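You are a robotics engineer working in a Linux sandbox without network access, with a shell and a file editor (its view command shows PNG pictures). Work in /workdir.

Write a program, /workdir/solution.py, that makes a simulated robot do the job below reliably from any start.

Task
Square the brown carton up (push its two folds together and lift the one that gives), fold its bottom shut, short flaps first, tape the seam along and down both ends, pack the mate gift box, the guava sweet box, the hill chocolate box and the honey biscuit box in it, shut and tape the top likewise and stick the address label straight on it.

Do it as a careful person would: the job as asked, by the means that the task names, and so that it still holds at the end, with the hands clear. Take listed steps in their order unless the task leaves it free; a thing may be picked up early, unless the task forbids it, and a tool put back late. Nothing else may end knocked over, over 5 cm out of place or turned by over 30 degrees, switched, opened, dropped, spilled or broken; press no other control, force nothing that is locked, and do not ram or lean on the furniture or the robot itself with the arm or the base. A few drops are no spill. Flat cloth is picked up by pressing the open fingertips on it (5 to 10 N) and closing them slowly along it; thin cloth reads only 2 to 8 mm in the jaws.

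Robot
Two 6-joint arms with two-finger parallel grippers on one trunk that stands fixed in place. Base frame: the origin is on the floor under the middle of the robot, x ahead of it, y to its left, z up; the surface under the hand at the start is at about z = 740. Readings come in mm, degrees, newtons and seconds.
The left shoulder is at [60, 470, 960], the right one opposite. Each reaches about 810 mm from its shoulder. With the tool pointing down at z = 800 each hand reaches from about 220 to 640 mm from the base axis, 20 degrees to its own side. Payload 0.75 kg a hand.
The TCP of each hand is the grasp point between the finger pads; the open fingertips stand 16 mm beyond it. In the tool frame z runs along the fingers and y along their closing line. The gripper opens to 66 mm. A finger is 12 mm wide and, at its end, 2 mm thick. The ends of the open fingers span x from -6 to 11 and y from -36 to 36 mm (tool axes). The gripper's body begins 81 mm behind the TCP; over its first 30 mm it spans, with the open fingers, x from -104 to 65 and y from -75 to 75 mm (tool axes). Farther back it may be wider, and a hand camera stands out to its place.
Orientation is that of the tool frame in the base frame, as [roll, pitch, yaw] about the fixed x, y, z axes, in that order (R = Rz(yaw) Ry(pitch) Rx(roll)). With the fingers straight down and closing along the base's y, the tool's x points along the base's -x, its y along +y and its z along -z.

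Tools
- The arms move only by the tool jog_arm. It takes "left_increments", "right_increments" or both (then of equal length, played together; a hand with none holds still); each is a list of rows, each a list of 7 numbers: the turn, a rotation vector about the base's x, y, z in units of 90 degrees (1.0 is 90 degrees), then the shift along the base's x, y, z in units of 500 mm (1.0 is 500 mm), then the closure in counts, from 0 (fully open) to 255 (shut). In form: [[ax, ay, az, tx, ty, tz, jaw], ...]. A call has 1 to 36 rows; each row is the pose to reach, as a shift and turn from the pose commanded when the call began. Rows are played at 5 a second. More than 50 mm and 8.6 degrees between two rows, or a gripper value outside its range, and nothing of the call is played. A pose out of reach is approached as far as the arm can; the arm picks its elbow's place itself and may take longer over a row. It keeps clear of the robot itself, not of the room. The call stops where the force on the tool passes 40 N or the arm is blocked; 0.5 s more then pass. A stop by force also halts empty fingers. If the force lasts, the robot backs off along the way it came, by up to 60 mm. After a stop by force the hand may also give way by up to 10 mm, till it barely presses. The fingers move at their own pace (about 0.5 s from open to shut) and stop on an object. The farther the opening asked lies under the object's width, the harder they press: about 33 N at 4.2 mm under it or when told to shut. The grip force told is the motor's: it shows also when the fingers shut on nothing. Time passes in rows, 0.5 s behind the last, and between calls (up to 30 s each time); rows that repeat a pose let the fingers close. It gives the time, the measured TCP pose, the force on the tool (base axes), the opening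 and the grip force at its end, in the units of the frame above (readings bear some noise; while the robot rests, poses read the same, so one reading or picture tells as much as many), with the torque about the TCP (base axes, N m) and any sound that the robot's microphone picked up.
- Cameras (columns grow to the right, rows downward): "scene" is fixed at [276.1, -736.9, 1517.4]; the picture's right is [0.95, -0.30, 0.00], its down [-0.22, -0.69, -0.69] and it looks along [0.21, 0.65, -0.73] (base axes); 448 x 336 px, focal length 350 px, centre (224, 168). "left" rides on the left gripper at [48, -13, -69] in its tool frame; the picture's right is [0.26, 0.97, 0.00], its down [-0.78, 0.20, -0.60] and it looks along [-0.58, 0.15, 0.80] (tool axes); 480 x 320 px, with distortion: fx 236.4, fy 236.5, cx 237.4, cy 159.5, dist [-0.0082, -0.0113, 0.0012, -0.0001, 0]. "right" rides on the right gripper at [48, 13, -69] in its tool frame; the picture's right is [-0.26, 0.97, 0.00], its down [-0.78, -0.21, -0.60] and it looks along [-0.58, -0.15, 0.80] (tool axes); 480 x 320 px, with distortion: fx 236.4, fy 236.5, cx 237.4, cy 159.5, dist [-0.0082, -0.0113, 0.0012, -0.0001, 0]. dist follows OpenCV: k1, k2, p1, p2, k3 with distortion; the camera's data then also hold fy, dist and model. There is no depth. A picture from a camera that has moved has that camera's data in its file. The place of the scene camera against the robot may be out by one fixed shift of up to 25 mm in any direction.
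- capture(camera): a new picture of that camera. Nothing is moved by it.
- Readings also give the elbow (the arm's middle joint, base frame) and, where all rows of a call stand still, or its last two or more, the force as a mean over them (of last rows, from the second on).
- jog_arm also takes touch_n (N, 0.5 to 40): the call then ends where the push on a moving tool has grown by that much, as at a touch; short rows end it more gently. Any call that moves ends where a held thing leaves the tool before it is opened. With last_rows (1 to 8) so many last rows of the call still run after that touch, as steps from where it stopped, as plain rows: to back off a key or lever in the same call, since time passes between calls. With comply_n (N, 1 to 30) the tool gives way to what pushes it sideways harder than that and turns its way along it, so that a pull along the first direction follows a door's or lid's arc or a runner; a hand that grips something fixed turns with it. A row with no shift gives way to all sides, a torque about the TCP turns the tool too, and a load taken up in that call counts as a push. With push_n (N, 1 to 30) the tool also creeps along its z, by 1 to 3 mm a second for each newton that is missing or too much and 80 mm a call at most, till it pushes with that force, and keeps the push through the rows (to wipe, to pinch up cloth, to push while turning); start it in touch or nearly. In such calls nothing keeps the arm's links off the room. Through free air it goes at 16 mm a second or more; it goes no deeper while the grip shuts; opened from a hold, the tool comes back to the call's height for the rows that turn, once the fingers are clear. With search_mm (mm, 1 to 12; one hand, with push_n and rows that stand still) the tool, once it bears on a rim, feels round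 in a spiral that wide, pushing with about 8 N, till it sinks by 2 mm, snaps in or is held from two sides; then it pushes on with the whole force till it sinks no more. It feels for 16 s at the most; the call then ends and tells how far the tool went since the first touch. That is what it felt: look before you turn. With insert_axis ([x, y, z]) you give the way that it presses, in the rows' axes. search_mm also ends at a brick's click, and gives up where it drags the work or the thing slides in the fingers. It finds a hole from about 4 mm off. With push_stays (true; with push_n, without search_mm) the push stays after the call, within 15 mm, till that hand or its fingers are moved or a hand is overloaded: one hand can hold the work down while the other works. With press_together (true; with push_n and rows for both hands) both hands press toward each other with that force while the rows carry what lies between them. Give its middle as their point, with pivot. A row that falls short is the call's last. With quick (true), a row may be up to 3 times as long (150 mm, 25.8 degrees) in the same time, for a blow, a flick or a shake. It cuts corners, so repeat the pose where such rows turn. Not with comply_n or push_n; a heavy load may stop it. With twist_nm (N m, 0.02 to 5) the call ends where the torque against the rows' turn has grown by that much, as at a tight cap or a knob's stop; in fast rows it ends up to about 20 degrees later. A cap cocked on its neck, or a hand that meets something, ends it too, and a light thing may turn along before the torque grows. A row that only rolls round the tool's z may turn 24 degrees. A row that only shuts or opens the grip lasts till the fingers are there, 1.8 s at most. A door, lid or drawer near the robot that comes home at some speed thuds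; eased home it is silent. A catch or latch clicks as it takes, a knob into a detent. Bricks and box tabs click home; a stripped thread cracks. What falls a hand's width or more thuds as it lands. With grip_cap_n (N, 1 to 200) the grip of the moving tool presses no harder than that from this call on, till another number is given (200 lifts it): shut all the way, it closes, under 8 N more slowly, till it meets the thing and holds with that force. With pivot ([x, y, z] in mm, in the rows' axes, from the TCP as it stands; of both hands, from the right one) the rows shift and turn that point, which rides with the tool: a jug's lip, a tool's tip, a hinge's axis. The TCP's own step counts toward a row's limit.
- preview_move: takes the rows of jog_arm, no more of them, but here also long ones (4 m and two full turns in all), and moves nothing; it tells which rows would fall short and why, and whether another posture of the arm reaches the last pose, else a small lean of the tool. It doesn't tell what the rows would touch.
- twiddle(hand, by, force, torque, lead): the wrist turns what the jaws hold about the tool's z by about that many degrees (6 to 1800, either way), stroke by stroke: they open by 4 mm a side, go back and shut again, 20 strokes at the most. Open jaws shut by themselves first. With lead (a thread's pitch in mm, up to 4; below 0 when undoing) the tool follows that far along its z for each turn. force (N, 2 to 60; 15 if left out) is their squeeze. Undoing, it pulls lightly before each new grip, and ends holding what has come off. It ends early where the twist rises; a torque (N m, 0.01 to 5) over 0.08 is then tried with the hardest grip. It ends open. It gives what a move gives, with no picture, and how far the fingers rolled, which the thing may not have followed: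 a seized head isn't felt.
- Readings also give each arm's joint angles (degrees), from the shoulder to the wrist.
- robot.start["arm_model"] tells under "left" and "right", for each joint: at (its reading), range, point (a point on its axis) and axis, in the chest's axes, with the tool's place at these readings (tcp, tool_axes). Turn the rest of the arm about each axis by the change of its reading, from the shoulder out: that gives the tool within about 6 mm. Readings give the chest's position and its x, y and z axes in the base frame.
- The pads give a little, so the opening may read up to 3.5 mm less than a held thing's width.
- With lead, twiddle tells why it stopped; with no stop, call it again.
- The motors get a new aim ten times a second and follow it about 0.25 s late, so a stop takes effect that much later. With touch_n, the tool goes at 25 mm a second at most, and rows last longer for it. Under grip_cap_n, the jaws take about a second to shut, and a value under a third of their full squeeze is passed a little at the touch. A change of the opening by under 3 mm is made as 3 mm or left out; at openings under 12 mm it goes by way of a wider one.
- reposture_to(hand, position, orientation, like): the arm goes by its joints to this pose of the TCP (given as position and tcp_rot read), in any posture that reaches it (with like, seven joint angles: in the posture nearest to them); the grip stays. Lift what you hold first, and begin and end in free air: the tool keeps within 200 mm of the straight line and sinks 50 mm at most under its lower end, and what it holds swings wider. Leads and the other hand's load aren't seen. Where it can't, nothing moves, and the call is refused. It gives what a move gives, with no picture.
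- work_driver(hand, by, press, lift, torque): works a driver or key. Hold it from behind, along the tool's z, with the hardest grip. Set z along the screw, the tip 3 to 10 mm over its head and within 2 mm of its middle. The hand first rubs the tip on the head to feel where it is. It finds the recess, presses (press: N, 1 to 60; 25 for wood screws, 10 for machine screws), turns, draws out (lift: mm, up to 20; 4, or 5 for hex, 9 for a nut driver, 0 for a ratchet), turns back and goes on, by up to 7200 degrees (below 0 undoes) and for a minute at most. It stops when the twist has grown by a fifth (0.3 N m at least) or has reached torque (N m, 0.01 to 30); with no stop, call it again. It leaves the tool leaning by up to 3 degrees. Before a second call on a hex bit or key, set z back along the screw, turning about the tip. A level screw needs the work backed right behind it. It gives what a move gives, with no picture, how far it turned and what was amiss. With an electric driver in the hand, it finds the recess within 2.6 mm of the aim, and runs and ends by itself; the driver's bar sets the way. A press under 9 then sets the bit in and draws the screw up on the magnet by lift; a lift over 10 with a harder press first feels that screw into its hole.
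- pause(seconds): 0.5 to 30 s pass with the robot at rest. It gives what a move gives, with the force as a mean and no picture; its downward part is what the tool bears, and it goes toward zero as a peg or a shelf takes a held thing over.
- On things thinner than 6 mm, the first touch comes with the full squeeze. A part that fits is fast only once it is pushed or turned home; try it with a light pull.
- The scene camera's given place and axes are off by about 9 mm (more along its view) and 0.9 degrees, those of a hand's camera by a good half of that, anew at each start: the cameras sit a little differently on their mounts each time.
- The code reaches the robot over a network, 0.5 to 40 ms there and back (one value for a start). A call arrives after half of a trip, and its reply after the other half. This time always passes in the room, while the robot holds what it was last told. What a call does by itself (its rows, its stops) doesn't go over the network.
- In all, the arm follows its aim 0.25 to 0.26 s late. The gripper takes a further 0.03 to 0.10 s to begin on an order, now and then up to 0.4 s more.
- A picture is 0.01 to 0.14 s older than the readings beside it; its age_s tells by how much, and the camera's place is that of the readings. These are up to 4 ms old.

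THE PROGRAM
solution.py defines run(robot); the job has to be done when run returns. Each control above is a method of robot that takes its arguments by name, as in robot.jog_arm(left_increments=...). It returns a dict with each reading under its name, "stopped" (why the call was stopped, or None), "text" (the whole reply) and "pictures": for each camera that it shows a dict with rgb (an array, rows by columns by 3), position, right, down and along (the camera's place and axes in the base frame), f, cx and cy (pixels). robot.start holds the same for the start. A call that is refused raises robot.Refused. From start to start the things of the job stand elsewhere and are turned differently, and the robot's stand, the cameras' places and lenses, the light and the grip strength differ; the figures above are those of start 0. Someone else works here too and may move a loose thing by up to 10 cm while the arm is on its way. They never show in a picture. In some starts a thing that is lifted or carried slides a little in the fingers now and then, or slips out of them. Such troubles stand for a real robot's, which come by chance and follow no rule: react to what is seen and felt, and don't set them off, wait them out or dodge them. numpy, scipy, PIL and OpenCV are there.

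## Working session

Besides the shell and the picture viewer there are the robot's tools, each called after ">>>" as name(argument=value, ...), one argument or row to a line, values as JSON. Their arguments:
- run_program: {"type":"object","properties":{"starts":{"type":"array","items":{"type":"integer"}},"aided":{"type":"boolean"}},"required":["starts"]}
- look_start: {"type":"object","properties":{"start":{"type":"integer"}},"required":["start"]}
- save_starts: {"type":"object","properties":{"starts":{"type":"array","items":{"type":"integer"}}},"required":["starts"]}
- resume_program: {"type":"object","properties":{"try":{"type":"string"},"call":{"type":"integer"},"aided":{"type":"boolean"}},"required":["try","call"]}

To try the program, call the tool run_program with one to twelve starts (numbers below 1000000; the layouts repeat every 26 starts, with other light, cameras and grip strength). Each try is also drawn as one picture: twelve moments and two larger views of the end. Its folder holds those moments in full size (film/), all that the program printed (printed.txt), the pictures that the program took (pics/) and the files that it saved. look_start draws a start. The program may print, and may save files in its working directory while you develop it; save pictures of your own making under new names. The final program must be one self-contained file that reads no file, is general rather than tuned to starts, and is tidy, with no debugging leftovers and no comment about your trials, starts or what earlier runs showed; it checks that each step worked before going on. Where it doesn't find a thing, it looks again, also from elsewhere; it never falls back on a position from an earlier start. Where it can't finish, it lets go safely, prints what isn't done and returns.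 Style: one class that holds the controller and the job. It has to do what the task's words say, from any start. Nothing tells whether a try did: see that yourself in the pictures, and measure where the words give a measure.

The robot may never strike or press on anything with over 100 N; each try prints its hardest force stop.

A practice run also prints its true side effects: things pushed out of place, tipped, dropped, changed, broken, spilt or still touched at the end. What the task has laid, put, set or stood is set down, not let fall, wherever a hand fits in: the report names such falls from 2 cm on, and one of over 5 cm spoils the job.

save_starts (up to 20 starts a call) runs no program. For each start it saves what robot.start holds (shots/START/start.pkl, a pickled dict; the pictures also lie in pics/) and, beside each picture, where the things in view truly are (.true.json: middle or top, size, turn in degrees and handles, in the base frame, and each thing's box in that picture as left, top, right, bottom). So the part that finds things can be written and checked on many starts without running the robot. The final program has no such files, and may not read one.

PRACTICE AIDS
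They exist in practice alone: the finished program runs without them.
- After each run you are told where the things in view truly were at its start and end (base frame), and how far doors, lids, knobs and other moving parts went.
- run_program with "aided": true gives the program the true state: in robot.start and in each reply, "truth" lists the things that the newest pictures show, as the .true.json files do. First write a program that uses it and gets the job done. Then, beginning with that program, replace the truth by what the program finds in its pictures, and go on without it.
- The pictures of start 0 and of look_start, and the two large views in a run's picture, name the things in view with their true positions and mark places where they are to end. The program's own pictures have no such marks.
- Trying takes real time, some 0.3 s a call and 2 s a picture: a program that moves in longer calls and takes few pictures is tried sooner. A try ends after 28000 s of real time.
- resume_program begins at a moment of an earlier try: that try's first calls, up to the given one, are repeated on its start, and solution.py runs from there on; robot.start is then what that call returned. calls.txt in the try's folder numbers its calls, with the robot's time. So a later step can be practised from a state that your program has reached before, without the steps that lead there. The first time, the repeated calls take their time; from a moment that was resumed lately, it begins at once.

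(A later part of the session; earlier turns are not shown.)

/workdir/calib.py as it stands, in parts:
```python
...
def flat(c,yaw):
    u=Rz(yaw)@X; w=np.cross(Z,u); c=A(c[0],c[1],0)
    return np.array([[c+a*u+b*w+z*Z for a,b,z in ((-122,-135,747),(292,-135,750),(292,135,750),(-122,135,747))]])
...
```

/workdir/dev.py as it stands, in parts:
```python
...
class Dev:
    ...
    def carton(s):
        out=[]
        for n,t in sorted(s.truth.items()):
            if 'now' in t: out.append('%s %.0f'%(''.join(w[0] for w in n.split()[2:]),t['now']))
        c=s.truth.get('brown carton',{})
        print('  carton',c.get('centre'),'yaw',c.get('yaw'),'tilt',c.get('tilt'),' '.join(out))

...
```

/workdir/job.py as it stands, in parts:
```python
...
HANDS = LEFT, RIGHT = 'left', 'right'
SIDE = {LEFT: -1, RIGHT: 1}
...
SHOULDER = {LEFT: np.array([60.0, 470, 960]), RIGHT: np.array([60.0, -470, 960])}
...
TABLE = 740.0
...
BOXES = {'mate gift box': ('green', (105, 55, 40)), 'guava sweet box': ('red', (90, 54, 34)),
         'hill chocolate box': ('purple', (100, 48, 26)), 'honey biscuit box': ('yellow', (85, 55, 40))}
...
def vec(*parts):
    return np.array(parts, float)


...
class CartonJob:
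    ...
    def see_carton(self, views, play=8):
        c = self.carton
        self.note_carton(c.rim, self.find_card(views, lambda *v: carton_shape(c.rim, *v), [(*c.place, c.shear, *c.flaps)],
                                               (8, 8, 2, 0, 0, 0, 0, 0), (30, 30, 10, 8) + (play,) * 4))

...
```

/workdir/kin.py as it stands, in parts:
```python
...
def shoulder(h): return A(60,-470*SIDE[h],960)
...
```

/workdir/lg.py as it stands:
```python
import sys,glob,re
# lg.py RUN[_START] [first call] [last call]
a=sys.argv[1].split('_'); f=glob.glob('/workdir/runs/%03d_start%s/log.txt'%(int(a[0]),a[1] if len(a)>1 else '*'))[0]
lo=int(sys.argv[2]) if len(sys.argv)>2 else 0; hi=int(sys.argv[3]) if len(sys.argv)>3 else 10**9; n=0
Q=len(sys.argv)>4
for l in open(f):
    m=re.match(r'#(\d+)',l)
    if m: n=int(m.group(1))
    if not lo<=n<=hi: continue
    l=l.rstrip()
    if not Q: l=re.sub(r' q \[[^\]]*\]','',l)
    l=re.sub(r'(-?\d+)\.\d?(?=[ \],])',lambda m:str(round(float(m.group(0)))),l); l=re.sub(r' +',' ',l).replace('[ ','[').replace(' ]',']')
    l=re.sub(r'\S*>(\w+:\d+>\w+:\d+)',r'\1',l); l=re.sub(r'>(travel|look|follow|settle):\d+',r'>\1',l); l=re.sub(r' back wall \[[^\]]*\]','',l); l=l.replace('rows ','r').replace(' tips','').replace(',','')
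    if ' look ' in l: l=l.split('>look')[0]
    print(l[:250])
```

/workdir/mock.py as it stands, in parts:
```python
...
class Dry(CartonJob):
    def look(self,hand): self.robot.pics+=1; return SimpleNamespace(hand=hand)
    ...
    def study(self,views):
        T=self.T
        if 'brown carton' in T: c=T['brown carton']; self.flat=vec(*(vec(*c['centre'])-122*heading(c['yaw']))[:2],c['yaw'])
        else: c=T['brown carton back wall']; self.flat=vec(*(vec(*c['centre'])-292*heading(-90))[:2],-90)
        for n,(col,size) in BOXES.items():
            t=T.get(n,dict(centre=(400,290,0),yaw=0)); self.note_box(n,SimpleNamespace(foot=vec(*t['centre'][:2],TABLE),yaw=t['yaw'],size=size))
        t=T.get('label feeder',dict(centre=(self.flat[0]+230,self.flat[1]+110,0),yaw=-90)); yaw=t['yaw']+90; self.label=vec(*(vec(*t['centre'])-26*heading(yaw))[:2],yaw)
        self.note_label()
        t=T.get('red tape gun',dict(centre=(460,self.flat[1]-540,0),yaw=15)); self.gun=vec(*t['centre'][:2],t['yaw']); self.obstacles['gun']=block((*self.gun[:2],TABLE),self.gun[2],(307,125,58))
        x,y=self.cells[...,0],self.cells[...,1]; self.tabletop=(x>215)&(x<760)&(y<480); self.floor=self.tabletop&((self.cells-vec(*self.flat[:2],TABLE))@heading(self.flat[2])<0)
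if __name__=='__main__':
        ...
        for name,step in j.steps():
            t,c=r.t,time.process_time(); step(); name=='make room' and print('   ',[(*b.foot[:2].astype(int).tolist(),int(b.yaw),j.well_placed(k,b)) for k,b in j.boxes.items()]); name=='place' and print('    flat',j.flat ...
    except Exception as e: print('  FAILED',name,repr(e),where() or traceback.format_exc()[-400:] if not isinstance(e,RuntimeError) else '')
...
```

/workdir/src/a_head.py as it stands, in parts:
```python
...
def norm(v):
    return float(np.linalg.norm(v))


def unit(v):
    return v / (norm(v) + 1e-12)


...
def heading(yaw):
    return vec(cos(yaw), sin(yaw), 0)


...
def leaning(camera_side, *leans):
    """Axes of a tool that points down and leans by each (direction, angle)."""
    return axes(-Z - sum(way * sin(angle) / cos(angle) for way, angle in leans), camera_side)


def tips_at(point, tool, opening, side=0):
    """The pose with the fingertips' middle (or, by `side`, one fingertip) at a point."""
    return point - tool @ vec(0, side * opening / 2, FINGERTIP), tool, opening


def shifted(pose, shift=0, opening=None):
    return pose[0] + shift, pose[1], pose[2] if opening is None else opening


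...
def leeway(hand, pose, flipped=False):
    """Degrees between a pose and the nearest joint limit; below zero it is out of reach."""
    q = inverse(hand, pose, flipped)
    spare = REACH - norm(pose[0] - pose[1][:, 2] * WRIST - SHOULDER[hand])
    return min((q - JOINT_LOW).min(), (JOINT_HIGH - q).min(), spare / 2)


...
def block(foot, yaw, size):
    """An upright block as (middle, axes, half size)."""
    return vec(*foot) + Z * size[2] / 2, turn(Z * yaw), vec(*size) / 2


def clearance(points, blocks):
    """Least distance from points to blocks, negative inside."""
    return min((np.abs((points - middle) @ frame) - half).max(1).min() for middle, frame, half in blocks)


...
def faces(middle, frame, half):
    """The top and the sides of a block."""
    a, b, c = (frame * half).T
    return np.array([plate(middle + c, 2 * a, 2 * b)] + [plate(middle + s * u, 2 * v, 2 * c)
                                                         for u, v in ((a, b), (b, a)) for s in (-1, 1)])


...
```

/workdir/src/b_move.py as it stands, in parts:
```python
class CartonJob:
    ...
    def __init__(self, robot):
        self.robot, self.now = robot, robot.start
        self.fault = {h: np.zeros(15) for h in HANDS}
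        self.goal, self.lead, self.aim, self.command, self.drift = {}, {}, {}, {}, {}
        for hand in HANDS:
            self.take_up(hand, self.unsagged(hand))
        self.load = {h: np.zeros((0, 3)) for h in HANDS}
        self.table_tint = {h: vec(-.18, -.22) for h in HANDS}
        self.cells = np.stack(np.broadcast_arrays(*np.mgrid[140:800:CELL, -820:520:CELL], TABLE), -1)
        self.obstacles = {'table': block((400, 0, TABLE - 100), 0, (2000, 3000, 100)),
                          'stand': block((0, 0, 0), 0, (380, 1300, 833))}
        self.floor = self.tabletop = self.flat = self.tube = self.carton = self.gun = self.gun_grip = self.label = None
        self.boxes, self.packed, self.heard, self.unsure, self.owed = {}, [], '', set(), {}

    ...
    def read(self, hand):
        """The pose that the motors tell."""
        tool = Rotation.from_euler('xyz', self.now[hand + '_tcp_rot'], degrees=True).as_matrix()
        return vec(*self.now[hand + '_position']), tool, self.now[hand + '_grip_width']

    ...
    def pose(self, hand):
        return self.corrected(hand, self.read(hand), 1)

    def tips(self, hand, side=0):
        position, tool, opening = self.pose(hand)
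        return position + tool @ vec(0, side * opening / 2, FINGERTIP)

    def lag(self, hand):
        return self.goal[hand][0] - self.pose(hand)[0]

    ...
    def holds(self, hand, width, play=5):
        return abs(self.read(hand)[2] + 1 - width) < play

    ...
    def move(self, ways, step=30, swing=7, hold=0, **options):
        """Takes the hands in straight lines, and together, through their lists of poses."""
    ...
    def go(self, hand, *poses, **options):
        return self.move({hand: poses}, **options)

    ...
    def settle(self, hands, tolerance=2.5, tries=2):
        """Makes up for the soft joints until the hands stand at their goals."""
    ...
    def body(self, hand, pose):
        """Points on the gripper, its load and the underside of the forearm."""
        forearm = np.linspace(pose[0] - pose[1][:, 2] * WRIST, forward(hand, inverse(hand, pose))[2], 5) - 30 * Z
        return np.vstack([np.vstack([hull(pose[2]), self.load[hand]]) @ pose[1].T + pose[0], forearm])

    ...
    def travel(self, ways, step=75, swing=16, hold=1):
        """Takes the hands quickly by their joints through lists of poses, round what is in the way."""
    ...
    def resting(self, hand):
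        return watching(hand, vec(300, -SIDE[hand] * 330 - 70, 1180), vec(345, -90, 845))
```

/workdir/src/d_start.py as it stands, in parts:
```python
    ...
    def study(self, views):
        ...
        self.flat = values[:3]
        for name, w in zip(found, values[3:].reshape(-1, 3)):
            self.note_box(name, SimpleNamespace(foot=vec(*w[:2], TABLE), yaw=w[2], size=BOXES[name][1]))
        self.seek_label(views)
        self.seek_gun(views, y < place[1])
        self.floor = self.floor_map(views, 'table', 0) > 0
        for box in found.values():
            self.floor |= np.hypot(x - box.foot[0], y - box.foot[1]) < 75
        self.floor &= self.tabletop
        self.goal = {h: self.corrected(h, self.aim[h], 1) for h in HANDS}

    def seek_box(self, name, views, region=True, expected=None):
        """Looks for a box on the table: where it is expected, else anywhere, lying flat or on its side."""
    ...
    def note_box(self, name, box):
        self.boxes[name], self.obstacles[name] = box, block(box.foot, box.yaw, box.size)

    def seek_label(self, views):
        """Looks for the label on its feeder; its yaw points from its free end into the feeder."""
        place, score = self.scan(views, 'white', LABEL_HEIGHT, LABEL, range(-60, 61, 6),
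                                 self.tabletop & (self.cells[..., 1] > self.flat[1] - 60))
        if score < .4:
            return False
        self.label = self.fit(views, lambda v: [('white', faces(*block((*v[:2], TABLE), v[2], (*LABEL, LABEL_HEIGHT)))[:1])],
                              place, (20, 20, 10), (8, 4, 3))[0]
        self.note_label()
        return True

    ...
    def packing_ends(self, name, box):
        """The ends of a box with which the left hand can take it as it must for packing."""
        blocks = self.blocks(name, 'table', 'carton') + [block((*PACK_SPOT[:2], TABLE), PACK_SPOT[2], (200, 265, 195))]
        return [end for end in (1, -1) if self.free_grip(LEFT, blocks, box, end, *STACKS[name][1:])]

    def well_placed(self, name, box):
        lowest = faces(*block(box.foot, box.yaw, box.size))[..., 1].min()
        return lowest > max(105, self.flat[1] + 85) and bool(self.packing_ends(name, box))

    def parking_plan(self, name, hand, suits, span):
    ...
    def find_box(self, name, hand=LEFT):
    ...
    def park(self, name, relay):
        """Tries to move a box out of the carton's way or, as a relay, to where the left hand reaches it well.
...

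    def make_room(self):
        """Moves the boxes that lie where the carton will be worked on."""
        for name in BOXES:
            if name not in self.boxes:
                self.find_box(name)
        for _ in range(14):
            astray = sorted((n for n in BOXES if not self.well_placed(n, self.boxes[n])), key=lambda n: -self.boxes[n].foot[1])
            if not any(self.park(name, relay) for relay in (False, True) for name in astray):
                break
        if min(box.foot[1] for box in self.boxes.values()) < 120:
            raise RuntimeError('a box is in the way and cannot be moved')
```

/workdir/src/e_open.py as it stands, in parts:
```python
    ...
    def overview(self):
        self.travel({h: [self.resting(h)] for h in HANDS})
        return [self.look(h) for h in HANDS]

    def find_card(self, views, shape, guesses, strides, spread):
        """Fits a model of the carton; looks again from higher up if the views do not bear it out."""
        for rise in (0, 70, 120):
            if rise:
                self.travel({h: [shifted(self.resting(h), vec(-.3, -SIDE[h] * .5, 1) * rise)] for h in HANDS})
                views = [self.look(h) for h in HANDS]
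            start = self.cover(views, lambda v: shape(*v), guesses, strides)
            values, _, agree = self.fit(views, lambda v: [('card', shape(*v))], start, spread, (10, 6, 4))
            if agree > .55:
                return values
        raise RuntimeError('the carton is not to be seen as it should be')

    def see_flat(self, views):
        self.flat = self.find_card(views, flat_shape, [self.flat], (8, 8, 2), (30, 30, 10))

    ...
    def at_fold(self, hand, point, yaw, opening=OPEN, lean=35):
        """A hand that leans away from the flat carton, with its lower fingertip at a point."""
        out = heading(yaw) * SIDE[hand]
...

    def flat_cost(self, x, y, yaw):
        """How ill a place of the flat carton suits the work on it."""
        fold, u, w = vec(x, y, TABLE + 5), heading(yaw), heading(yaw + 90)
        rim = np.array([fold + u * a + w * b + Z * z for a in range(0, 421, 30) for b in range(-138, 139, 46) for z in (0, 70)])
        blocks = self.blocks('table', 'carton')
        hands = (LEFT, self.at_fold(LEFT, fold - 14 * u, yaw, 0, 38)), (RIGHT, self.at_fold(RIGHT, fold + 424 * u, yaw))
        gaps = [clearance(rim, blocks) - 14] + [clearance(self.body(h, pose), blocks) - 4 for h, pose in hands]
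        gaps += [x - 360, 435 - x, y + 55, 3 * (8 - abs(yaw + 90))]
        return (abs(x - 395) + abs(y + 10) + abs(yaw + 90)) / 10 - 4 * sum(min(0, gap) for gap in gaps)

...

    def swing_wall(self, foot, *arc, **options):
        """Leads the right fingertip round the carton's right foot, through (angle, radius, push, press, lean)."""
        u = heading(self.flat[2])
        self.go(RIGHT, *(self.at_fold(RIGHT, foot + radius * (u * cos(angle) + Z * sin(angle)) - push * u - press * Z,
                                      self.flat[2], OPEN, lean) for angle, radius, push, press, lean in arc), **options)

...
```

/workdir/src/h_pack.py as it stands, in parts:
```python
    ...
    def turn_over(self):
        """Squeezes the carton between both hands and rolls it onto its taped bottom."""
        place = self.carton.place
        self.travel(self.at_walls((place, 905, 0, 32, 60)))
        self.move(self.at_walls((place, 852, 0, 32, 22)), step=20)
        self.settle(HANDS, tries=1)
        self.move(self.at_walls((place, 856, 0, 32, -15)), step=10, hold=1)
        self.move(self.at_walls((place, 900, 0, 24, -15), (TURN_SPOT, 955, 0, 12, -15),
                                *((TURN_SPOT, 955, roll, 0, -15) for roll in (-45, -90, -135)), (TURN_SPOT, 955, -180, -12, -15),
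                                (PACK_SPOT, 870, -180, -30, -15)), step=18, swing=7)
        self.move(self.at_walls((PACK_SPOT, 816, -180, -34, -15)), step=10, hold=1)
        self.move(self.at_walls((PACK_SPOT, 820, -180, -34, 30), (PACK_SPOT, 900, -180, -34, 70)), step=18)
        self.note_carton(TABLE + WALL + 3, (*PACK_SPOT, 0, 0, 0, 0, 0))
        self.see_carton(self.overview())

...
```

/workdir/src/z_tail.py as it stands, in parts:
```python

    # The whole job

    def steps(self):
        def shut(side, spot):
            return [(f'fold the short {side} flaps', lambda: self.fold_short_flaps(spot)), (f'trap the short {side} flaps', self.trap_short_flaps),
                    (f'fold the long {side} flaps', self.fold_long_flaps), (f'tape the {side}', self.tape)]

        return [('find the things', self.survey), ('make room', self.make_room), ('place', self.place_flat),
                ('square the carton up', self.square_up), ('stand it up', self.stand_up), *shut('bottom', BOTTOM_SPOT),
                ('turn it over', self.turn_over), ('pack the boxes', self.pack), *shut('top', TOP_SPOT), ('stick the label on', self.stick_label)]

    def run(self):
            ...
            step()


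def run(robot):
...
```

```bash
cd /workdir; python3 - <<'E'
p='src/d_start.py'; s=open(p).read()
s=s.replace("""        lowest = faces(*block(box.foot, box.yaw, box.size))[..., 1].min()
        return lowest > max(105, self.flat[1] + 85) and bool(self.packing_ends(name, box))
""","""        shape = block(box.foot, box.yaw, box.size)
        return (faces(*shape)[..., 1].min() > max(105, self.flat[1] + 60) and clearance(self.keep_free, [shape]) > 14
                and bool(self.packing_ends(name, box)))
""")
s=s.replace("""    def seek_label(self, views):""","""    def see_boxes(self, views):
        \"\"\"Notes the boxes that have been moved since they were last seen.\"\"\"
        for name in set(self.boxes) - set(self.packed):
            box = self.seek_box(name, views, self.cells[..., 1] > -200, self.boxes[name])
            if box and norm(box.foot - self.boxes[name].foot) > 12:
                self.note_box(name, box)

    def seek_label(self, views):""")
i=s.index("    def make_room")
s=s[:i]+'''    def make_room(self):
        """Moves the boxes that lie where the carton will be worked on; returns whether there were any to move."""
        for name in BOXES:
            if name not in self.boxes:
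                self.find_box(name)
        for moves in range(14):
            astray = sorted((n for n in BOXES if not self.well_placed(n, self.boxes[n])), key=lambda n: -self.boxes[n].foot[1])
            if not any(self.park(name, relay) for relay in (False, True) for name in astray):
                break
        if min(box.foot[1] for box in self.boxes.values()) < 120:
            raise RuntimeError('a box is in the way and cannot be moved')
        return moves > 0
'''
s=s.replace("""        self.floor &= self.tabletop
""","""        self.floor &= self.tabletop
        self.keep_free = self.body(LEFT, self.at_folds(*self.flat_spot(-90))[LEFT])
""")
open(p,'w').write(s)

p='src/b_move.py'; s=open(p).read()
s=s.replace("self.floor = self.tabletop = self.flat","self.floor = self.tabletop = self.keep_free = self.flat")
open(p,'w').write(s)

p='src/e_open.py'; s=open(p).read()
s=s.replace("""        return [self.look(h) for h in HANDS]

    def find_card""","""        views = [self.look(h) for h in HANDS]
        self.see_boxes(views[:1])
        return views

    def find_card""")
i=s.index("    def flat_cost"); k=s.index("    def swing_wall")
s=s[:i]+'''    def at_folds(self, x, y, yaw, heights=(TABLE, TABLE)):
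        """Both hands with a fingertip just outside a fold."""
        return {LEFT: self.at_fold(LEFT, vec(x, y, heights[0]) - 16 * heading(yaw), yaw, 0, 38),
                RIGHT: self.at_fold(RIGHT, vec(x, y, heights[1]) + 424 * heading(yaw), yaw)}

    def flat_cost(self, x, y, yaw):
        """How ill a place of the flat carton suits the work on it."""
        fold, u, w = vec(x, y, TABLE + 5), heading(yaw), heading(yaw + 90)
        rim = np.array([fold + u * a + w * b + Z * z for a in range(0, 421, 30) for b in range(-138, 139, 46) for z in (0, 70)])
        blocks = self.blocks('table', 'carton', *BOXES)
        gaps = [clearance(rim, blocks) - 14] + [clearance(self.body(*hand), blocks) - 8 for hand in self.at_folds(x, y, yaw).items()]
        gaps += [x - 360, 435 - x, y + 55, 3 * (8 - abs(yaw + 90))]
        return (abs(x - 395) + abs(y + 10) + abs(yaw + 90)) / 10 - 4 * sum(min(0, gap) for gap in gaps)

    def flat_spot(self, yaw):
        return vec(*min(itertools.product(range(367, 500, 7), range(-45, 56, 10), [yaw]), key=lambda s: self.flat_cost(*s)))

    def on_flat(self, hand, place, distance, lean):
        """Shut fingers on the flat carton, at a distance from its left fold, leaning toward their shoulder."""
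        point = vec(*place[:2], TABLE + 12) + heading(place[2]) * distance
        return tips_at(point, leaning(-X, (unit((SHOULDER[hand] - point) * (1, 1, 0)), lean)), 0)

    def drag_flat(self, holds, spot):
        self.travel({LEFT: [self.resting(LEFT)]} | {h: [shifted(self.on_flat(h, self.flat, *holds[h]), 70 * Z)] for h in holds})
        before = self.flat
        self.see_flat([self.look(h) for h in HANDS])
        if norm(self.flat - before) < 25:
            self.move({h: [shifted(self.on_flat(h, self.flat, *holds[h]), -8 * Z)] for h in holds}, step=20, hold=1)
            press = {h: (self.tips(h)[2] - TABLE - 12 - 7) * Z for h in holds}
            self.move({h: [shifted(self.on_flat(h, self.flat + (spot - self.flat) * k, *holds[h]), press[h]) for k in (0, .35, .7, 1.06)]
                       for h in holds}, step=18, swing=4, hold=1)
            self.move({h: [shifted(self.pose(h), 50 * Z, 0)] for h in holds})
            self.flat = spot

    def place_flat(self):
        """Brings the flat carton to where both hands reach its folds freely; only two hands can turn it."""
        for attempt in range(8):
            self.see_flat(self.overview())
            lean = next((a for a in range(10, 42, 3) if leeway(LEFT, shifted(self.on_flat(LEFT, self.flat, 45, a), 70 * Z)) > 3), None)
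            spot = self.flat_spot(-90 if lean else self.flat[2])
            in_place = self.flat_cost(*self.flat) < self.flat_cost(*spot) + 12 + 6 * attempt
            self.keep_free = self.body(LEFT, self.at_folds(*(self.flat if in_place else spot))[LEFT])
            if self.make_room():
                continue
            if in_place:
                return
            self.drag_flat({LEFT: (45, lean), RIGHT: (320, 10)} if lean else {RIGHT: (205, 0)}, spot)

    def pinch_folds(self):
        """Sets a fingertip of each hand against a fold. Returns the right one's place, or None if that fails."""
        def poses(*heights):
            return {h: [self.at_folds(*self.flat, z)[h] for z in heights] for h in HANDS}

        self.travel(poses((TABLE + 75,) * 2))
        before = self.flat
        self.see_flat([self.look(h) for h in HANDS])
        if norm(self.flat - before) > 9:
            return None
        self.move(poses((TABLE + 22,) * 2, (TABLE - 4,) * 2), step=20, hold=1)
        heights = [self.tips(hand, -SIDE[hand])[2] + lift for hand, lift in ((LEFT, -4), (RIGHT, 6))]
        if max(heights) < TABLE + 20:
            self.move(poses(heights))
            self.settle([RIGHT], 1.5, 3)
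            for push in (44, 10, 8, 8):
                self.go(RIGHT, shifted(self.goal[RIGHT], -push * heading(self.flat[2])), step=10)
                if self.lag(RIGHT) @ -heading(self.flat[2]) > 15:
                    return self.tips(RIGHT, -1)
        self.move({h: [shifted(self.pose(h), 70 * Z)] for h in HANDS})
        return None

'''+s[k:]
open(p,'w').write(s)
p='src/h_pack.py'; s=open(p).read()
s=s.replace("""        place = self.carton.place
        self.travel(self.at_walls""","""        if self.make_room():
            self.see_carton(self.overview())
        place = self.carton.place
        self.travel(self.at_walls""")
open(p,'w').write(s)
p='src/z_tail.py'; s=open(p).read()
s=s.replace("('place', self.place_flat)","('place', lambda: None)")
open(p,'w').write(s)
s=open('mock.py').read()
s=s.replace("self.floor=self.tabletop&","self.keep_free=self.body(LEFT,self.at_folds(*self.flat_spot(-90))[LEFT]); self.floor=self.tabletop&")
s=s.replace("name=='place' and print","name[:6]=='square' and print")
open('mock.py','w').write(s)
E
sh build.sh; python3 mock.py 0 13 | grep -v 'right gun' | cut -c1-230
```

```text
start 0
    [(600, 240, 90, True), (330, 165, 90, True), (345, 300, 90, True), (497, 194, -89, True)]
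    flat [395.  -5. -90.] 0
   tape:1289>put_gun:1243 right table -40 [ 418. -618.  771.]
   tape:1289>put_gun:1244 right table -40 [ 418. -618.  771.]
   t 422 calls 238 pics 53 findthi 8+0; makeroo 30+1; placepla 0+0; squareup 36+1; standup 19+0; foldfla 15+0; trapfla 14+0; foldfla 16+0; tapebot 61+1; turnove 20+1; packbox 62+1; foldfla 15+0; trapfla 14+0; foldfla 16+0; tapetop
start 13
    [(555, 270, 75, True), (309, 264, -138, True), (490, 172, -16, True), (434, 314, -30, True)]
    flat [367.  55. -90.] 60
   tape:1289>put_gun:1243 right table -43 [ 419. -518.  768.]
   tape:1289>put_gun:1244 right table -43 [ 419. -518.  768.]
   t 402 calls 222 pics 51 findthi 8+0; makeroo 10+0; placepla 0+0; squareup 36+1; standup 19+0; foldfla 15+0; trapfla 14+0; foldfla 16+0; tapebot 62+1; turnove 20+1; packbox 59+1; foldfla 15+0; trapfla 14+0; foldfla 16+0; tapetop
```

>>> resume_program(
  try="075_start0",
  call=39,
  aided=true,
)

```text
start 0: the program ran to its end; ended at 144 s after 104 calls; force stops 3, the hardest at 44 N; side effects: none; picture: runs/077_start0/film.png
truly, at the start (base frame, mm): brown carton middle [420.0, -165.0, 742.0], turned -90.0 degrees; mate gift box middle [330.0, 25.0, 760.0], turned 0.0 degrees; brown carton inside top [375.0, -165.0, 828.0], turned -90.0 degrees; guava sweet box middle [326.0, 167.0, 757.0], turned 131.0 degrees; hill chocolate box middle [481.0, 93.0, 753.0], turned -162.0 degrees; honey biscuit box middle [497.0, 194.0, 760.0], turned -89.0 degrees; address label middle [590.0, 80.0, 815.0], turned -90.0 degrees; brown carton left bottom flap middle [330.0, -130.0, 749.0], turned to 0.0 degrees (shut 90.0, open 0.0); brown carton front bottom flap middle [326.0, -165.0, 742.0], turned to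 0.0 degrees (shut 90.0, open 0.0); brown carton left wall middle [420.0, -130.0, 749.0], turned to 2.0 degrees (shut 90.0, open 0.0); label feeder middle [616.0, 80.0, 777.0], turned -90.0 degrees; brown carton back bottom flap middle [326.0, -335.0, 752.0], turned to 0.0 degrees (shut 90.0, open 0.0); brown carton left top flap middle [510.0, -130.0, 749.0], turned to 0.0 degrees (shut 90.0, open 0.0); brown carton front top flap middle [514.0, -165.0, 742.0], turned to 0.0 degrees (shut 90.0, open 0.0); brown carton back wall middle [420.0, -335.0, 752.0], turned to 178.0 degrees (shut 90.0, open 0.0); brown carton right bottom flap middle [330.0, -370.0, 745.0], turned to -0.0 degrees (shut 90.0, open 0.0)
truly, at the end (base frame, mm): brown carton middle [344.0, -101.0, 742.0], turned -81.0 degrees; mate gift box middle [621.0, 207.0, 760.0], turned -180.0 degrees; brown carton inside top [300.0, -108.0, 829.0], turned -81.0 degrees; guava sweet box middle [329.0, 247.0, 757.0], turned 88.0 degrees; hill chocolate box middle [388.0, 271.0, 753.0], turned -73.0 degrees; honey biscuit box middle [503.0, 242.0, 760.0], turned -89.0 degrees; address label middle [590.0, 80.0, 815.0], turned -90.0 degrees
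truly, parts that move: brown carton left bottom flap turns from 90 (shut) to 0 (open) degrees: 0 at the start, 0 to 0.6 on the way, 0.2 at the end; brown carton front bottom flap turns from 90 (shut) to 0 (open) degrees: 0 at the start, -0.3 to 0 on the way, -0.3 at the end; brown carton left wall turns from 90 (shut) to 0 (open) degrees: 2 at the start, 2 to 2 on the way, 2 at the end; brown carton back bottom flap turns from 90 (shut) to 0 (open) degrees: 0 at the start, 0 to 0.3 on the way, 0.3 at the end; brown carton left top flap turns from 90 (shut) to 0 (open) degrees: 0 at the start, -5 to 0 on the way, -1.1 at the end; brown carton front top flap turns from 90 (shut) to 0 (open) degrees: 0 at the start, 0 to 5.5 on the way, 1.1 at the end; brown carton back wall turns from 90 (shut) to 0 (open) degrees: 178 at the start, 178 to 178 on the way, 178 at the end; brown carton right bottom flap turns from 90 (shut) to 0 (open) degrees: -0 at the start, -0.2 to -0 on the way, -0.2 at the end
== step 3 square the carton up: call 39, sim 46, wall 0
FAILED at call 143      ~~~~~~~~~~~^^
  File "/workdir/job.py", line 1052, in square_up
    self.see_tube(self.overview(), [(*(foot - 2 * HALF_LENGTH * u)[:2], yaw, angle) for angle in (70, 35, 3)])
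    ~~~~~~~~~~~~~^^^^^^^^^^^^^^^^^^^^^^^^^^^^^^^^^^^^^^^^^^^^^^^^^^^^^^^^^^^^^^^^^^^^^^^^^^^^^^^^^^^^^^^^^^^^^
  File "/workdir/job.py", line 941, in see_tube
    self.tube = self.find_card(views, tube_shape, guesses, (8, 8, 2, 4), (30, 30, 10, 20))
                ~~~~~~~~~~~~~~^^^^^^^^^^^^^^^^^^^^^^^^^^^^^^^^^^^^^^^^^^^^^^^^^^^^^^^^^^^^
  File "/workdir/job.py", line 935, in find_card
    raise RuntimeError('the carton is not to be seen as it should be')
RuntimeError: the carton is not to be seen as it should be
```

```bash
cd /workdir; python3 lg.py 077 | grep -v "^ T" | grep -v "seek_box\|look " | cut -c1-220
```

```text
== step 3 square the carton up: call 39 sim 46 wall 0
#40 t47 overview:920>travel r2 | l [327 188 1115] lag [-1 0 3] F [-4 2 -3] w 66 | r [328 -335 1109] lag [-1 1 3] F [-5 -1 -3] w 66.0
 fit see_flat:938>find_card:932 [392 -7 -91] -> [401 -7 -91] sd [1 0 0] agree 0.99
#43 t49 take_box:843>travel r5 | l [387 154 858] lag [0 0 4] F [0 0 3] w 66.0
#45 t50 park:897>take_box:854 r3 | l [401 136 791] lag [0 -3 1] F [-5 6 2] w 66.0
#46 t51 take_box:855>settle r1 | l [401 132 791] lag [0 1 1] F [-5 6 1] w 66.0
#47 t52 park:897>take_box:856 r3 | l [401 131 756] lag [0 2 0] F [1 0 2] w 66.0
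#48 t54 park:897>take_box:858 r1 | l [401 132 754] lag [0 1 2] F [0 1 3] w 53.2
#49 t55 park:898>travel r4 | l [314 166 811] lag [0 -1 5] F [5 -4 -5] w 53.2
#50 t56 place_flat:993>make_room:912><genexpr>:912>park:899 r4 | l [313 167 755] lag [2 -2 -1] F [-1 0 8] w 53.3
#51 t58 park:900>put_box:878 r1 | l [314 167 755] lag [2 -2 -1] F [-1 1 0] w 66.0
#52 t59 place_flat:993>make_room:912><genexpr>:912>park:901 r3 | l [315 165 814] lag [0 0 2] F [0 0 -5] w 66.0
#53 t61 overview:920>travel r6 | l [327 188 1114] lag [-1 1 3] F [-1 -1 -3] w 66 | r [329 -335 1110] lag [-2 0 2] F [-2 0 0] w 66.0
 fit see_flat:938>find_card:932 [393 -7 -91] -> [401 -7 -91] sd [1 0 0] agree 0.99
#56 t64 pinch_folds:1004>travel r7 | l [401 9 812] lag [0 0 3] F [0 0 3] w 0 | r [396 -406 834] lag [0 2 0] F [1 1 2] w 66.0
 fit see_flat:938>find_card:932 [393 -7 -91] -> [403 -9 -91] sd [2 1 0] agree 0.88
#59 t66 square_up:1031>pinch_folds:1009 r6 | l [403 5 741] lag [1 2 -5] F [-8 9 11] w 0 | r [396 -408 761] lag [0 3 -6] F [-14 -2 25] w 64.4
#60 t66 square_up:1031>pinch_folds:1012 r1 | l [403 5 742] lag [1 2 -4] F [-6 5 5] w 0 | r [397 -409 766] lag [-1 3 2] F [5 0 -5] w 66.0
#61 t67 pinch_folds:1013>settle r1 | r [395 -404 768] lag [1 -2 -1] F [4 -1 -4] w 66.0
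#62 t68 pinch_folds:1013>settle r1 | r [396 -404 768] lag [0 -1 -1] F [1 0 0] w 66.0
#63 t68 pinch_folds:1013>settle r1 | r [395 -406 767] lag [1 0 1] F [-4 2 1] w 66.0
#64 t70 square_up:1031>pinch_folds:1015 r5 | r [399 -375 765] lag [-2 13 3] F [3 -8 -5] w 66.0
#65 t70 square_up:1031>pinch_folds:1015 r1 | r [400 -368 764] lag [-3 16 3] F [5 -10 -3] w 66.0
#66 t72 square_up:1037>swing_wall:1024 r5 | r [400 -344 787] lag [0 4 3] F [-2 -2 -4] w 66.0
 P67 front [407 -110 757] -92 7 bbf 0 btf 0 bw 178 lbf 0 ltf 0 lw 2 rbf 0 rtf 0 rw 2
#68 t73 square_up:1039 r4 | l [411 12 742] lag [-7 -5 -5] F [9 -1 -1] w 0 | r [403 -331 788] lag [-2 4 1] F [0 -3 -3] w 66.0
#69 t75 square_up:1040>swing_wall:1024 r6 | r [400 -331 823] lag [0 1 2] F [-1 -1 -6] w 66.0
 P70 front [402 -115 771] -91 14 bbf 0 btf 0 bw 178 lbf 0 ltf 0 lw 2 rbf 0 rtf 0 rw 2
#71 t76 square_up:1042 r1 | l [399 4 742] lag [4 3 -4] F [-10 10 11] w 0.0
#72 t79 square_up:1043>swing_wall:1024 r12 | r [429 -264 924] lag [-26 42 -9] F [-4 -25 15] w 66.0
 P73 front [408 -96 814] -88 37 bbf 0 btf 0 bw 178 lbf 0 ltf 0 lw 2 rbf 0 rtf 0 rw 2
#74 t80 square_up:1045>swing_wall:1024 r5 | r [434 -254 942] lag [0 0 0] F [3 0 2] w 66 ['stopped in row 4 (right hand): the force on the tool passed its limit at 41 N (the readings are from after the stop); the commande
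 P75 front [410 -91 821] -87 41 bbf 0 btf 0 bw 178 lbf 0 ltf 0 lw 2 rbf 0 rtf 0 rw 2
#76 t81 square_up:1047 r1 | r [435 -256 939] lag [-1 2 -5] F [-1 -5 11] w 66.0
#77 t83 square_up:1048 r7 | l [404 160 924] lag [2 -2 3] F [6 -3 -2] w 0.0
#78 t86 square_up:1049>swing_wall:1024 r16 | r [434 -75 920] lag [-28 -10 -65] F [-9 -18 30] w 66.4
 P79 front [414 100 814] -89 36 bbf 0 btf 0 bw 178 ltf -3 lw 2 rbf 0 rtf 0 rw 2
#80 t91 square_up:1051>swing_wall:1024 r18 | r [399 -310 991] lag [2 1 5] F [0 1 -4] w 66.0
 P81 front [360 -115 813] -83 37 bbf 0 btf -1 bw 178 lbf 1 ltf -1 lw 2 rbf 0 rtf 0 rw 2
#82 t92 overview:920>travel r5 | l [326 190 1115] lag [1 -1 2] F [0 0 -3] w 66 | r [326 -335 1107] lag [2 0 4] F [0 1 -3] w 66.0
 fit see_tube:941>find_card:932 [326 1 -89 31] -> [332 8 -86 22] sd [2 1 0 1] agree 0.46
#85 t94 find_card:929>travel r3 | l [304 223 1187] lag [1 1 1] F [0 -1 -4] w 66 | r [307 -370 1183] lag [0 0 -1] F [0 1 -2] w 66.0
 fit see_tube:941>find_card:932 [318 1 -87 27] -> [340 10 -86 16] sd [2 1 1 2] agree 0.45
#88 t95 find_card:929>travel r2 | l [290 249 1238] lag [1 0 0] F [-4 2 -6] w 66 | r [294 -390 1225] lag [-2 -5 7] F [-5 -1 -6] w 66 ['right hand out of reach approached as far as the arm can: row 1 (row 1: joint 5 at its
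 fit see_tube:941>find_card:932 [318 1 -85 19] -> [346 15 -84 2] sd [2 1 0 1] agree 0.62
#91 t96 overview:920>travel r3 | l [325 187 1118] lag [1 1 0] F [0 0 2] w 66 | r [328 -332 1107] lag [-1 -3 5] F [5 0 3] w 66.0
 fit see_flat:938>find_card:932 [338 7 -84] -> [347 9 -84] sd [1 1 0] agree 0.85
#94 t99 drag_flat:974>travel r7 | l [349 -38 822] lag [3 2 0] F [-4 10 1] w 0 | r [381 -304 814] lag [-2 -6 8] F [1 -1 3] w 0.0
 fit see_flat:938>find_card:932 [347 9 -84] -> [353 5 -85] sd [3 2 1] agree 0.83
#97 t101 place_flat:997>drag_flat:978 r5 | l [356 -44 758] lag [0 0 0] F [4 -7 -1] w 0 | r [386 -306 755] lag [0 0 0] F [0 0 2] w 0 ['stopped in row 5 (right hand): the force on the tool passed its limit at 43 N (the rea
#98 t102 place_flat:997>drag_flat:980 r5 | l [395 -62 758] lag [2 1 -7] F [-9 13 9] w 0 | r [400 -326 754] lag [-4 -10 -6] F [-7 2 17] w 0.0
#99 t103 place_flat:997>drag_flat:982 r2 | l [394 -60 804] lag [2 -2 3] F [2 -3 -3] w 0 | r [398 -327 802] lag [2 1 2] F [-1 -1 -4] w 0.0
#100 t105 overview:920>travel r7 | l [327 192 1114] lag [-1 -4 4] F [5 -4 2] w 66 | r [328 -334 1109] lag [-1 -1 3] F [1 1 -3] w 66.0
 fit see_flat:938>find_card:932 [387 -7 -90] -> [390 -10 -89] sd [1 0 0] agree 0.99
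#103 t108 take_box:843>travel r5 | l [309 186 863] lag [0 0 -2] F [1 1 2] w 66.0
#105 t109 repose:483>travel r4 | l [313 186 1046] lag [1 1 -2] F [-5 5 -4] w 66.0
#107 t111 overview:920>travel r4 | l [325 188 1119] lag [1 1 -1] F [6 -5 4] w 66 | r [327 -336 1112] lag [0 1 -1] F [0 0 -3] w 66.0
 fit see_flat:938>find_card:932 [382 -10 -89] -> [390 -10 -89] sd [1 0 0] agree 0.99
#110 t113 pinch_folds:1004>travel r7 | l [389 6 815] lag [1 0 0] F [0 1 1] w 0 | r [394 -408 835] lag [2 2 -1] F [1 2 3] w 66.0
 fit see_flat:938>find_card:932 [382 -10 -89] -> [393 -11 -90] sd [2 1 0] agree 0.86
#113 t115 square_up:1031>pinch_folds:1009 r6 | l [391 3 742] lag [2 2 -6] F [-7 7 8] w 0 | r [394 -411 761] lag [3 4 -6] F [-10 -2 19] w 64.7
#114 t116 square_up:1031>pinch_folds:1012 r1 | l [392 2 742] lag [1 3 -5] F [1 -2 0] w 0 | r [395 -412 768] lag [1 4 0] F [4 1 -4] w 66.0
#115 t117 pinch_folds:1013>settle r1 | r [396 -406 769] lag [0 -2 -1] F [0 -1 1] w 66.0
#116 t118 pinch_folds:1013>settle r1 | r [396 -407 767] lag [1 -1 1] F [-4 2 2] w 66.0
#117 t119 square_up:1031>pinch_folds:1015 r5 | r [397 -376 765] lag [-1 12 2] F [4 -8 -5] w 66.0
#118 t120 square_up:1031>pinch_folds:1015 r1 | r [398 -370 764] lag [-2 16 3] F [2 -10 -4] w 66.0
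#119 t121 square_up:1037>swing_wall:1024 r5 | r [398 -346 787] lag [0 4 2] F [0 -3 -4] w 66.0
 P120 front [394 -113 757] -90 7 bbf 0 btf -0 bw 178 lbf 0 ltf 0 lw 2 rbf 0 rtf 0 rw 2
#121 t123 square_up:1039 r5 | l [399 9 742] lag [-5 -4 -4] F [6 2 0] w 0 | r [401 -334 788] lag [-4 9 1] F [1 -8 -1] w 66.0
#122 t124 square_up:1040>swing_wall:1024 r6 | r [397 -332 823] lag [0 0 2] F [-1 1 -5] w 66.0
 P123 front [389 -119 772] -89 15 bbf 0 btf -0 bw 178 lbf 0 ltf 0 lw 2 rbf 0 rtf 0 rw 2
#124 t125 square_up:1042 r1 | l [386 0 742] lag [7 5 -4] F [-7 6 6] w 0.0
#125 t128 square_up:1043>swing_wall:1024 r12 | r [425 -266 925] lag [-27 42 -10] F [-3 -24 15] w 66.0
 P126 front [395 -99 814] -86 37 bbf 0 btf -0 bw 178 ftf 0 lbf 0 ltf 0 lw 2 rbf 0 rtf 0 rw 2
#127 t129 square_up:1045>swing_wall:1024 r5 | r [429 -255 942] lag [0 0 0] F [4 1 1] w 66 ['stopped in row 4 (right hand): the force on the tool passed its limit at 44 N (the readings are from after the stop); the comman
 P128 front [397 -93 821] -86 41 bbf 0 btf -0 bw 178 ftf 0 lbf 0 ltf 0 lw 2 rbf 0 rtf 0 rw 2
#129 t130 square_up:1047 r1 | r [430 -257 938] lag [-1 3 -4] F [0 -5 10] w 66.0
#130 t132 square_up:1048 r7 | l [392 156 925] lag [0 -1 3] F [6 -3 -1] w 0.0
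#131 t136 square_up:1049>swing_wall:1024 r16 | r [424 -76 919] lag [-27 -11 -64] F [-11 -21 29] w 66.4
 P132 front [395 99 815] -88 36 bbf 0 btf -1 bw 178 ftf 6 lbf 0 ltf -5 lw 2 rbf 0 rtf 0 rw 2
#133 t140 square_up:1051>swing_wall:1024 r18 | r [396 -312 992] lag [2 0 4] F [0 0 -4] w 66.0
 P134 front [346 -111 810] -81 35 bbf 0 btf -1 bw 178 fbf 0 ftf 1 ltf -1 lw 2 rbf 0 rtf 0 rw 2
#135 t141 overview:920>travel r5 | l [327 190 1115] lag [0 -2 3] F [0 0 -3] w 66 | r [326 -334 1109] lag [1 -1 2] F [1 1 -2] w 66.0
 fit see_tube:941>find_card:932 [299 15 -82 19] -> [324 24 -84 17] sd [2 1 0 2] agree 0.39
#138 t143 find_card:929>travel r3 | l [305 222 1188] lag [1 1 0] F [0 -1 -4] w 66 | r [306 -371 1182] lag [0 1 0] F [0 0 -4] w 66.0
 fit see_tube:941>find_card:932 [307 15 -84 23] -> [325 22 -83 13] sd [2 1 0 2] agree 0.53
#141 t144 find_card:929>travel r2 | l [290 248 1239] lag [1 1 -1] F [-4 3 -6] w 66 | r [293 -392 1223] lag [-2 -2 9] F [-4 0 -6] w 66 ['right hand out of reach approached as far as the arm can: row 1 (row 1: joint 5 at i
 fit see_tube:941>find_card:932 [315 15 -86 23] -> [325 21 -83 13] sd [2 1 0 1] agree 0.53
FAILED at call 143 ~~~~~~~~~~~^^
 File "/workdir/job.py" line 1052 in square_up
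 self.see_tube(self.overview() [(*(foot - 2 * HALF_LENGTH * u)[:2] yaw angle) for angle in (70 35 3)])
 ~~~~~~~~~~~~~^^^^^^^^^^^^^^^^^^^^^^^^^^^^^^^^^^^^^^^^^^^^^^^^^^^^^^^^^^^^^^^^^^^^^^^^^^^^^^^^^^^^^^^^^^^^^
 File "/workdir/job.py" line 941 in see_tube
 self.tube = self.find_card(views tube_shape guesses (8 8 2 4) (30 30 10 20))
 ~~~~~~~~~~~~~~^^^^^^^^^^^^^^^^^^^^^^^^^^^^^^^^^^^^^^^^^^^^^^^^^^^^^^^^^^^^
 File "/workdir/job.py" line 935 in find_card
 raise RuntimeError('the carton is not to be seen as it should be')
RuntimeError: the carton is not to be seen as it should be
```

```bash
cd /workdir; python3 lg.py 075 84 182 | grep -v "look \|fit \|overview\|find_card" | sed 's/ bbf.*bw/ bw/; s/ [fl][bt]f [-0-9]*//g; s/ r[bt]f [-0-9]*//g' | cut -c1-170 | head -120
```

```text
#84 t90 pinch_folds:980>settle r1 | r [402 -406 768] lag [0 0 0] F [3 -2 -4] w 65.9
 T front [395 -131 742] -89 0 btf 0 bw 178 lw 2 rw 2
#85 t91 square_up:997>pinch_folds:982 r4 | r [406 -384 767] lag [-5 16 0] F [3 -11 -2] w 66.0
 T front [396 -121 742] -89 0 btf 0 bw 178 lw 2 rw 2
#86 t94 square_up:1003>swing_wall:990 r10 | r [416 -377 824] lag [-10 23 1] F [-1 -13 -3] w 66.0
 P87 front [400 -117 759] -88 8 bw 178 lw 2 rw 2
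#88 t96 square_up:1004 r5 | l [412 5 751] lag [-17 -7 -14] F [4 4 13] w 5.1
 P89 front [409 -114 761] -90 8 bw 178 lw 2 rw 2
#90 t98 square_up:1005>swing_wall:990 r12 | r [404 -236 918] lag [0 -2 -1] F [-6 -3 -1] w 65.9
 P91 front [409 -109 742] -91 0 bw 178 lw 2 rw 2
#92 t100 square_up:1007>swing_wall:990 r7 | r [404 -193 902] lag [-1 -1 0] F [0 -1 1] w 65.9
 P93 front [409 -109 742] -91 0 bw 178 lw 2 rw 2
#94 t102 square_up:1008 r7 | l [391 149 923] lag [1 -1 4] F [6 -3 0] w 0.0
 P95 front [409 -109 742] -91 0 bw 178 lw 2 rw 2
#96 t105 square_up:1009>swing_wall:990 r11 | r [402 -85 857] lag [-1 -2 0] F [-5 -5 1] w 65.9
 P97 front [409 -109 742] -91 0 bw 178 lw 2 rw 2
#98 t109 square_up:1010>swing_wall:990 r18 | r [407 -316 995] lag [-2 -1 0] F [-1 1 -4] w 65.9
 P99 front [409 -109 742] -91 0 bw 178 lw 2 rw 2
 T front [409 -109 742] -91 0 bw 178 rw 2
 T front [409 -109 742] -91 0
 T front [409 -109 742] -91 0
#109 t116 place_flat:950>travel r9 | l [409 -26 819] lag [2 0 3] F [-7 11 1] w 0 | r [408 -300 822] lag [0 0 0] F [1 0 4] w 0.0
 T front [409 -109 742] -91 0 bw 178 lw 2 rw 2
#112 t118 square_up:996>place_flat:955 r5 | l [419 -36 754] lag [-2 1 -10] F [-9 15 12] w 0 | r [412 -308 755] lag [-2 -1 -11] F [-9 -3 30] w 0.0
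 T front [411 -109 744] -91 1 bw 178 lw 2 rw 2
#113 t120 square_up:996>place_flat:957 r5 | l [401 -59 752] lag [-7 -3 -5] F [-6 13 6] w 0 | r [403 -329 757] lag [-8 -7 -9] F [6 4 6] w 0.0
 T front [395 -130 742] -89 0 bw 178 lw 2 rw 2
#114 t120 square_up:996>place_flat:959 r2 | l [399 -59 799] lag [2 0 3] F [0 0 -4] w 0 | r [403 -330 805] lag [0 1 2] F [0 -1 -4] w 0.0
 T front [395 -130 742] -89 0 bw 178 lw 2 rw 2
 T front [395 -130 742] -89 0 bw 178 rw 2
#118 t125 pinch_folds:968>travel r7 | l [392 -23 832] lag [2 -1 2] F [-4 6 2] w 66 | r [404 -405 832] lag [0 1 2] F [2 -1 2] w 65.9
 T front [395 -130 742] -89 0 bw 178 lw 2 rw 2
#121 t127 square_up:997>pinch_folds:974 r6 | l [395 -26 761] lag [0 1 -10] F [-9 15 17] w 66 | r [404 -407 761] lag [1 2 -10] F [-20 -4 34] w 63.6
 T front [395 -130 742] -89 0 btf 0 bw 178 lw 2 rw 2
#122 t127 square_up:997>pinch_folds:979 r1 | l [395 -27 762] lag [0 1 -6] F [1 0 0] w 66 | r [404 -407 765] lag [1 2 2] F [2 0 -4] w 65.9
 T front [395 -130 742] -89 0 btf 0 bw 178 lw 2 rw 2
#123 t128 pinch_folds:980>settle r1 | r [406 -405 768] lag [-1 0 -1] F [5 -2 -4] w 65.9
 T front [395 -130 742] -89 0 btf 0 bw 178 lw 2 rw 2
#124 t129 square_up:997>pinch_folds:982 r4 | r [410 -384 767] lag [-5 17 0] F [5 -11 -3] w 66.0
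 T front [396 -121 742] -88 0 btf 0 bw 178 lw 2 rw 2
#125 t132 square_up:1003>swing_wall:990 r10 | r [418 -376 825] lag [-9 22 0] F [0 -12 -3] w 66.0
 P126 front [400 -117 759] -88 8 btf 0 bw 178 lw 2 rw 2
#127 t134 square_up:1004 r5 | l [412 4 752] lag [-17 -6 -14] F [5 4 12] w 4.7
 P128 front [410 -115 762] -90 8 bw 178 lw 2 rw 2
#129 t136 square_up:1005>swing_wall:990 r12 | r [406 -235 919] lag [0 -3 -1] F [-6 -2 -1] w 65.9
 P130 front [411 -109 742] -90 0 bw 178 lw 2 rw 2
#131 t138 square_up:1007>swing_wall:990 r7 | r [406 -194 903] lag [-1 0 -1] F [-1 -2 2] w 65.9
 P132 front [411 -109 742] -90 0 bw 178 lw 2 rw 2
#133 t140 square_up:1008 r7 | l [390 150 924] lag [0 -1 3] F [5 -3 -2] w 0.0
 P134 front [411 -109 742] -90 0 bw 178 lw 2 rw 2
#135 t143 square_up:1009>swing_wall:990 r11 | r [403 -86 857] lag [-1 -1 0] F [-5 -6 0] w 65.9
 P136 front [411 -109 742] -90 0 bw 178 lw 2 rw 2
#137 t147 square_up:1010>swing_wall:990 r18 | r [409 -316 995] lag [-1 -2 1] F [0 0 -4] w 65.9
 P138 front [411 -109 742] -90 0 bw 178 lw 2 rw 2
 T front [411 -109 742] -90 0 bw 178 rw 2
 T front [411 -109 742] -90 0
 T front [411 -109 742] -90 0
#148 t154 place_flat:950>travel r9 | l [410 -28 820] lag [2 1 2] F [-6 10 0] w 0 | r [411 -303 820] lag [0 1 2] F [1 0 3] w 0.0
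 T front [411 -109 742] -90 0 bw 178 lw 2 rw 2
#151 t156 square_up:996>place_flat:955 r5 | l [421 -41 755] lag [-3 2 -11] F [-8 14 13] w 0 | r [420 -314 755] lag [-2 0 -10] F [-9 -4 28] w 0.0
 T front [414 -110 744] -90 1 bw 178 lw 2 rw 2
#152 t157 square_up:996>place_flat:957 r5 | l [401 -58 752] lag [-7 -3 -4] F [-6 12 5] w 0 | r [403 -330 757] lag [-9 -6 -9] F [5 6 6] w 0.0
 T front [395 -127 742] -89 0 bw 178 lw 2 rw 2
#153 t158 square_up:996>place_flat:959 r3 | l [400 -57 799] lag [1 -1 3] F [1 -3 -4] w 0 | r [403 -331 806] lag [0 1 1] F [-1 0 -4] w 0.0
 T front [394 -128 742] -89 0 bw 178 lw 2 rw 2
 T front [394 -128 742] -89 0 bw 178 rw 2
#157 t163 pinch_folds:968>travel r7 | l [391 -22 832] lag [3 0 1] F [-6 6 1] w 66 | r [401 -402 832] lag [1 0 2] F [0 0 3] w 66.0
 T front [394 -128 742] -89 0 bw 178 lw 2 rw 2
#160 t165 square_up:997>pinch_folds:974 r6 | l [394 -27 762] lag [-5 5 -15] F [2 -2 -1] w 66 | r [401 -405 762] lag [-5 1 -6] F [0 -1 5] w 65 ['stopped in row 6 (right ha
 T front [394 -128 742] -89 0 btf 0 bw 178 lw 2 rw 2
#161 t166 square_up:997>pinch_folds:979 r1 | l [398 -28 766] lag [-3 4 -9] F [1 -2 -4] w 66 | r [408 -406 771] lag [-6 2 -3] F [-1 -1 -4] w 66.0
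 T front [394 -128 742] -89 0 btf 0 bw 178 lw 2 rw 2
#162 t167 pinch_folds:980>settle r1 | r [402 -404 769] lag [1 0 -1] F [0 -1 3] w 66.0
 T front [394 -128 742] -89 0 btf 0 bw 178 lw 2 rw 2
#163 t168 square_up:997>pinch_folds:982 r4 | r [405 -379 767] lag [-3 13 1] F [4 -9 -2] w 66.0
 T front [395 -115 742] -89 0 bw 178 lw 2 rw 2
#164 t169 square_up:997>pinch_folds:982 r1 | r [406 -373 767] lag [-4 17 1] F [3 -10 -3] w 66.0
 T front [399 -110 742] -89 0 bw 178 lw 2 rw 2
#165 t172 square_up:1003>swing_wall:990 r10 | r [412 -364 823] lag [-7 21 2] F [1 -12 -3] w 66.0
 P166 front [405 -104 758] -89 8 btf 0 bw 178 lw 2 rw 2
#167 t173 square_up:1004 r5 | l [418 8 754] lag [-22 -7 -16] F [7 0 0] w 0.0
 P168 front [405 -103 742] -89 0 btf 0 bw 160 lw 20 rw 20
#169 t176 square_up:1005>swing_wall:990 r12 | r [410 -232 924] lag [-6 5 -7] F [-3 -6 6] w 66.0
 P170 front [407 -113 742] -90 0 bw 100 lw 80 rw 80
#171 t178 square_up:1007>swing_wall:990 r6 | r [410 -203 922] lag [-8 15 -20] F [-9 -14 29] w 66.0
 P172 front [407 -116 742] -90 0 bw 89 lw 91 rw 91
#173 t180 square_up:1008 r7 | l [397 146 939] lag [-5 4 -11] F [5 -4 -1] w 0.0
 P174 front [405 -116 742] -89 0 bw 82 lw 98 rw 98
#175 t182 square_up:1009>swing_wall:990 r11 | r [408 -82 874] lag [-7 1 -17] F [-8 -12 17] w 66.0
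 P176 front [405 -114 742] -89 0 bw 45 lw 135 rw 135
#177 t186 square_up:1010>swing_wall:990 r18 | r [404 -310 993] lag [0 -1 2] F [0 0 -4] w 66.0
 P178 front [397 -138 742] -88 0 bw 107 lw 73 rw 73
 T front [397 -138 742] -88 0 bw 107 lw 73 rw 73
== step 4 stand it up: call 181 sim 188 wall 520
#182 t192 stand_up:1035>travel r14 | r [255 -215 918] lag [0 0 0] F [1 2 2] w 66.0
 T front [397 -138 742] -88 0 bw 107 lw 73 rw 73
```

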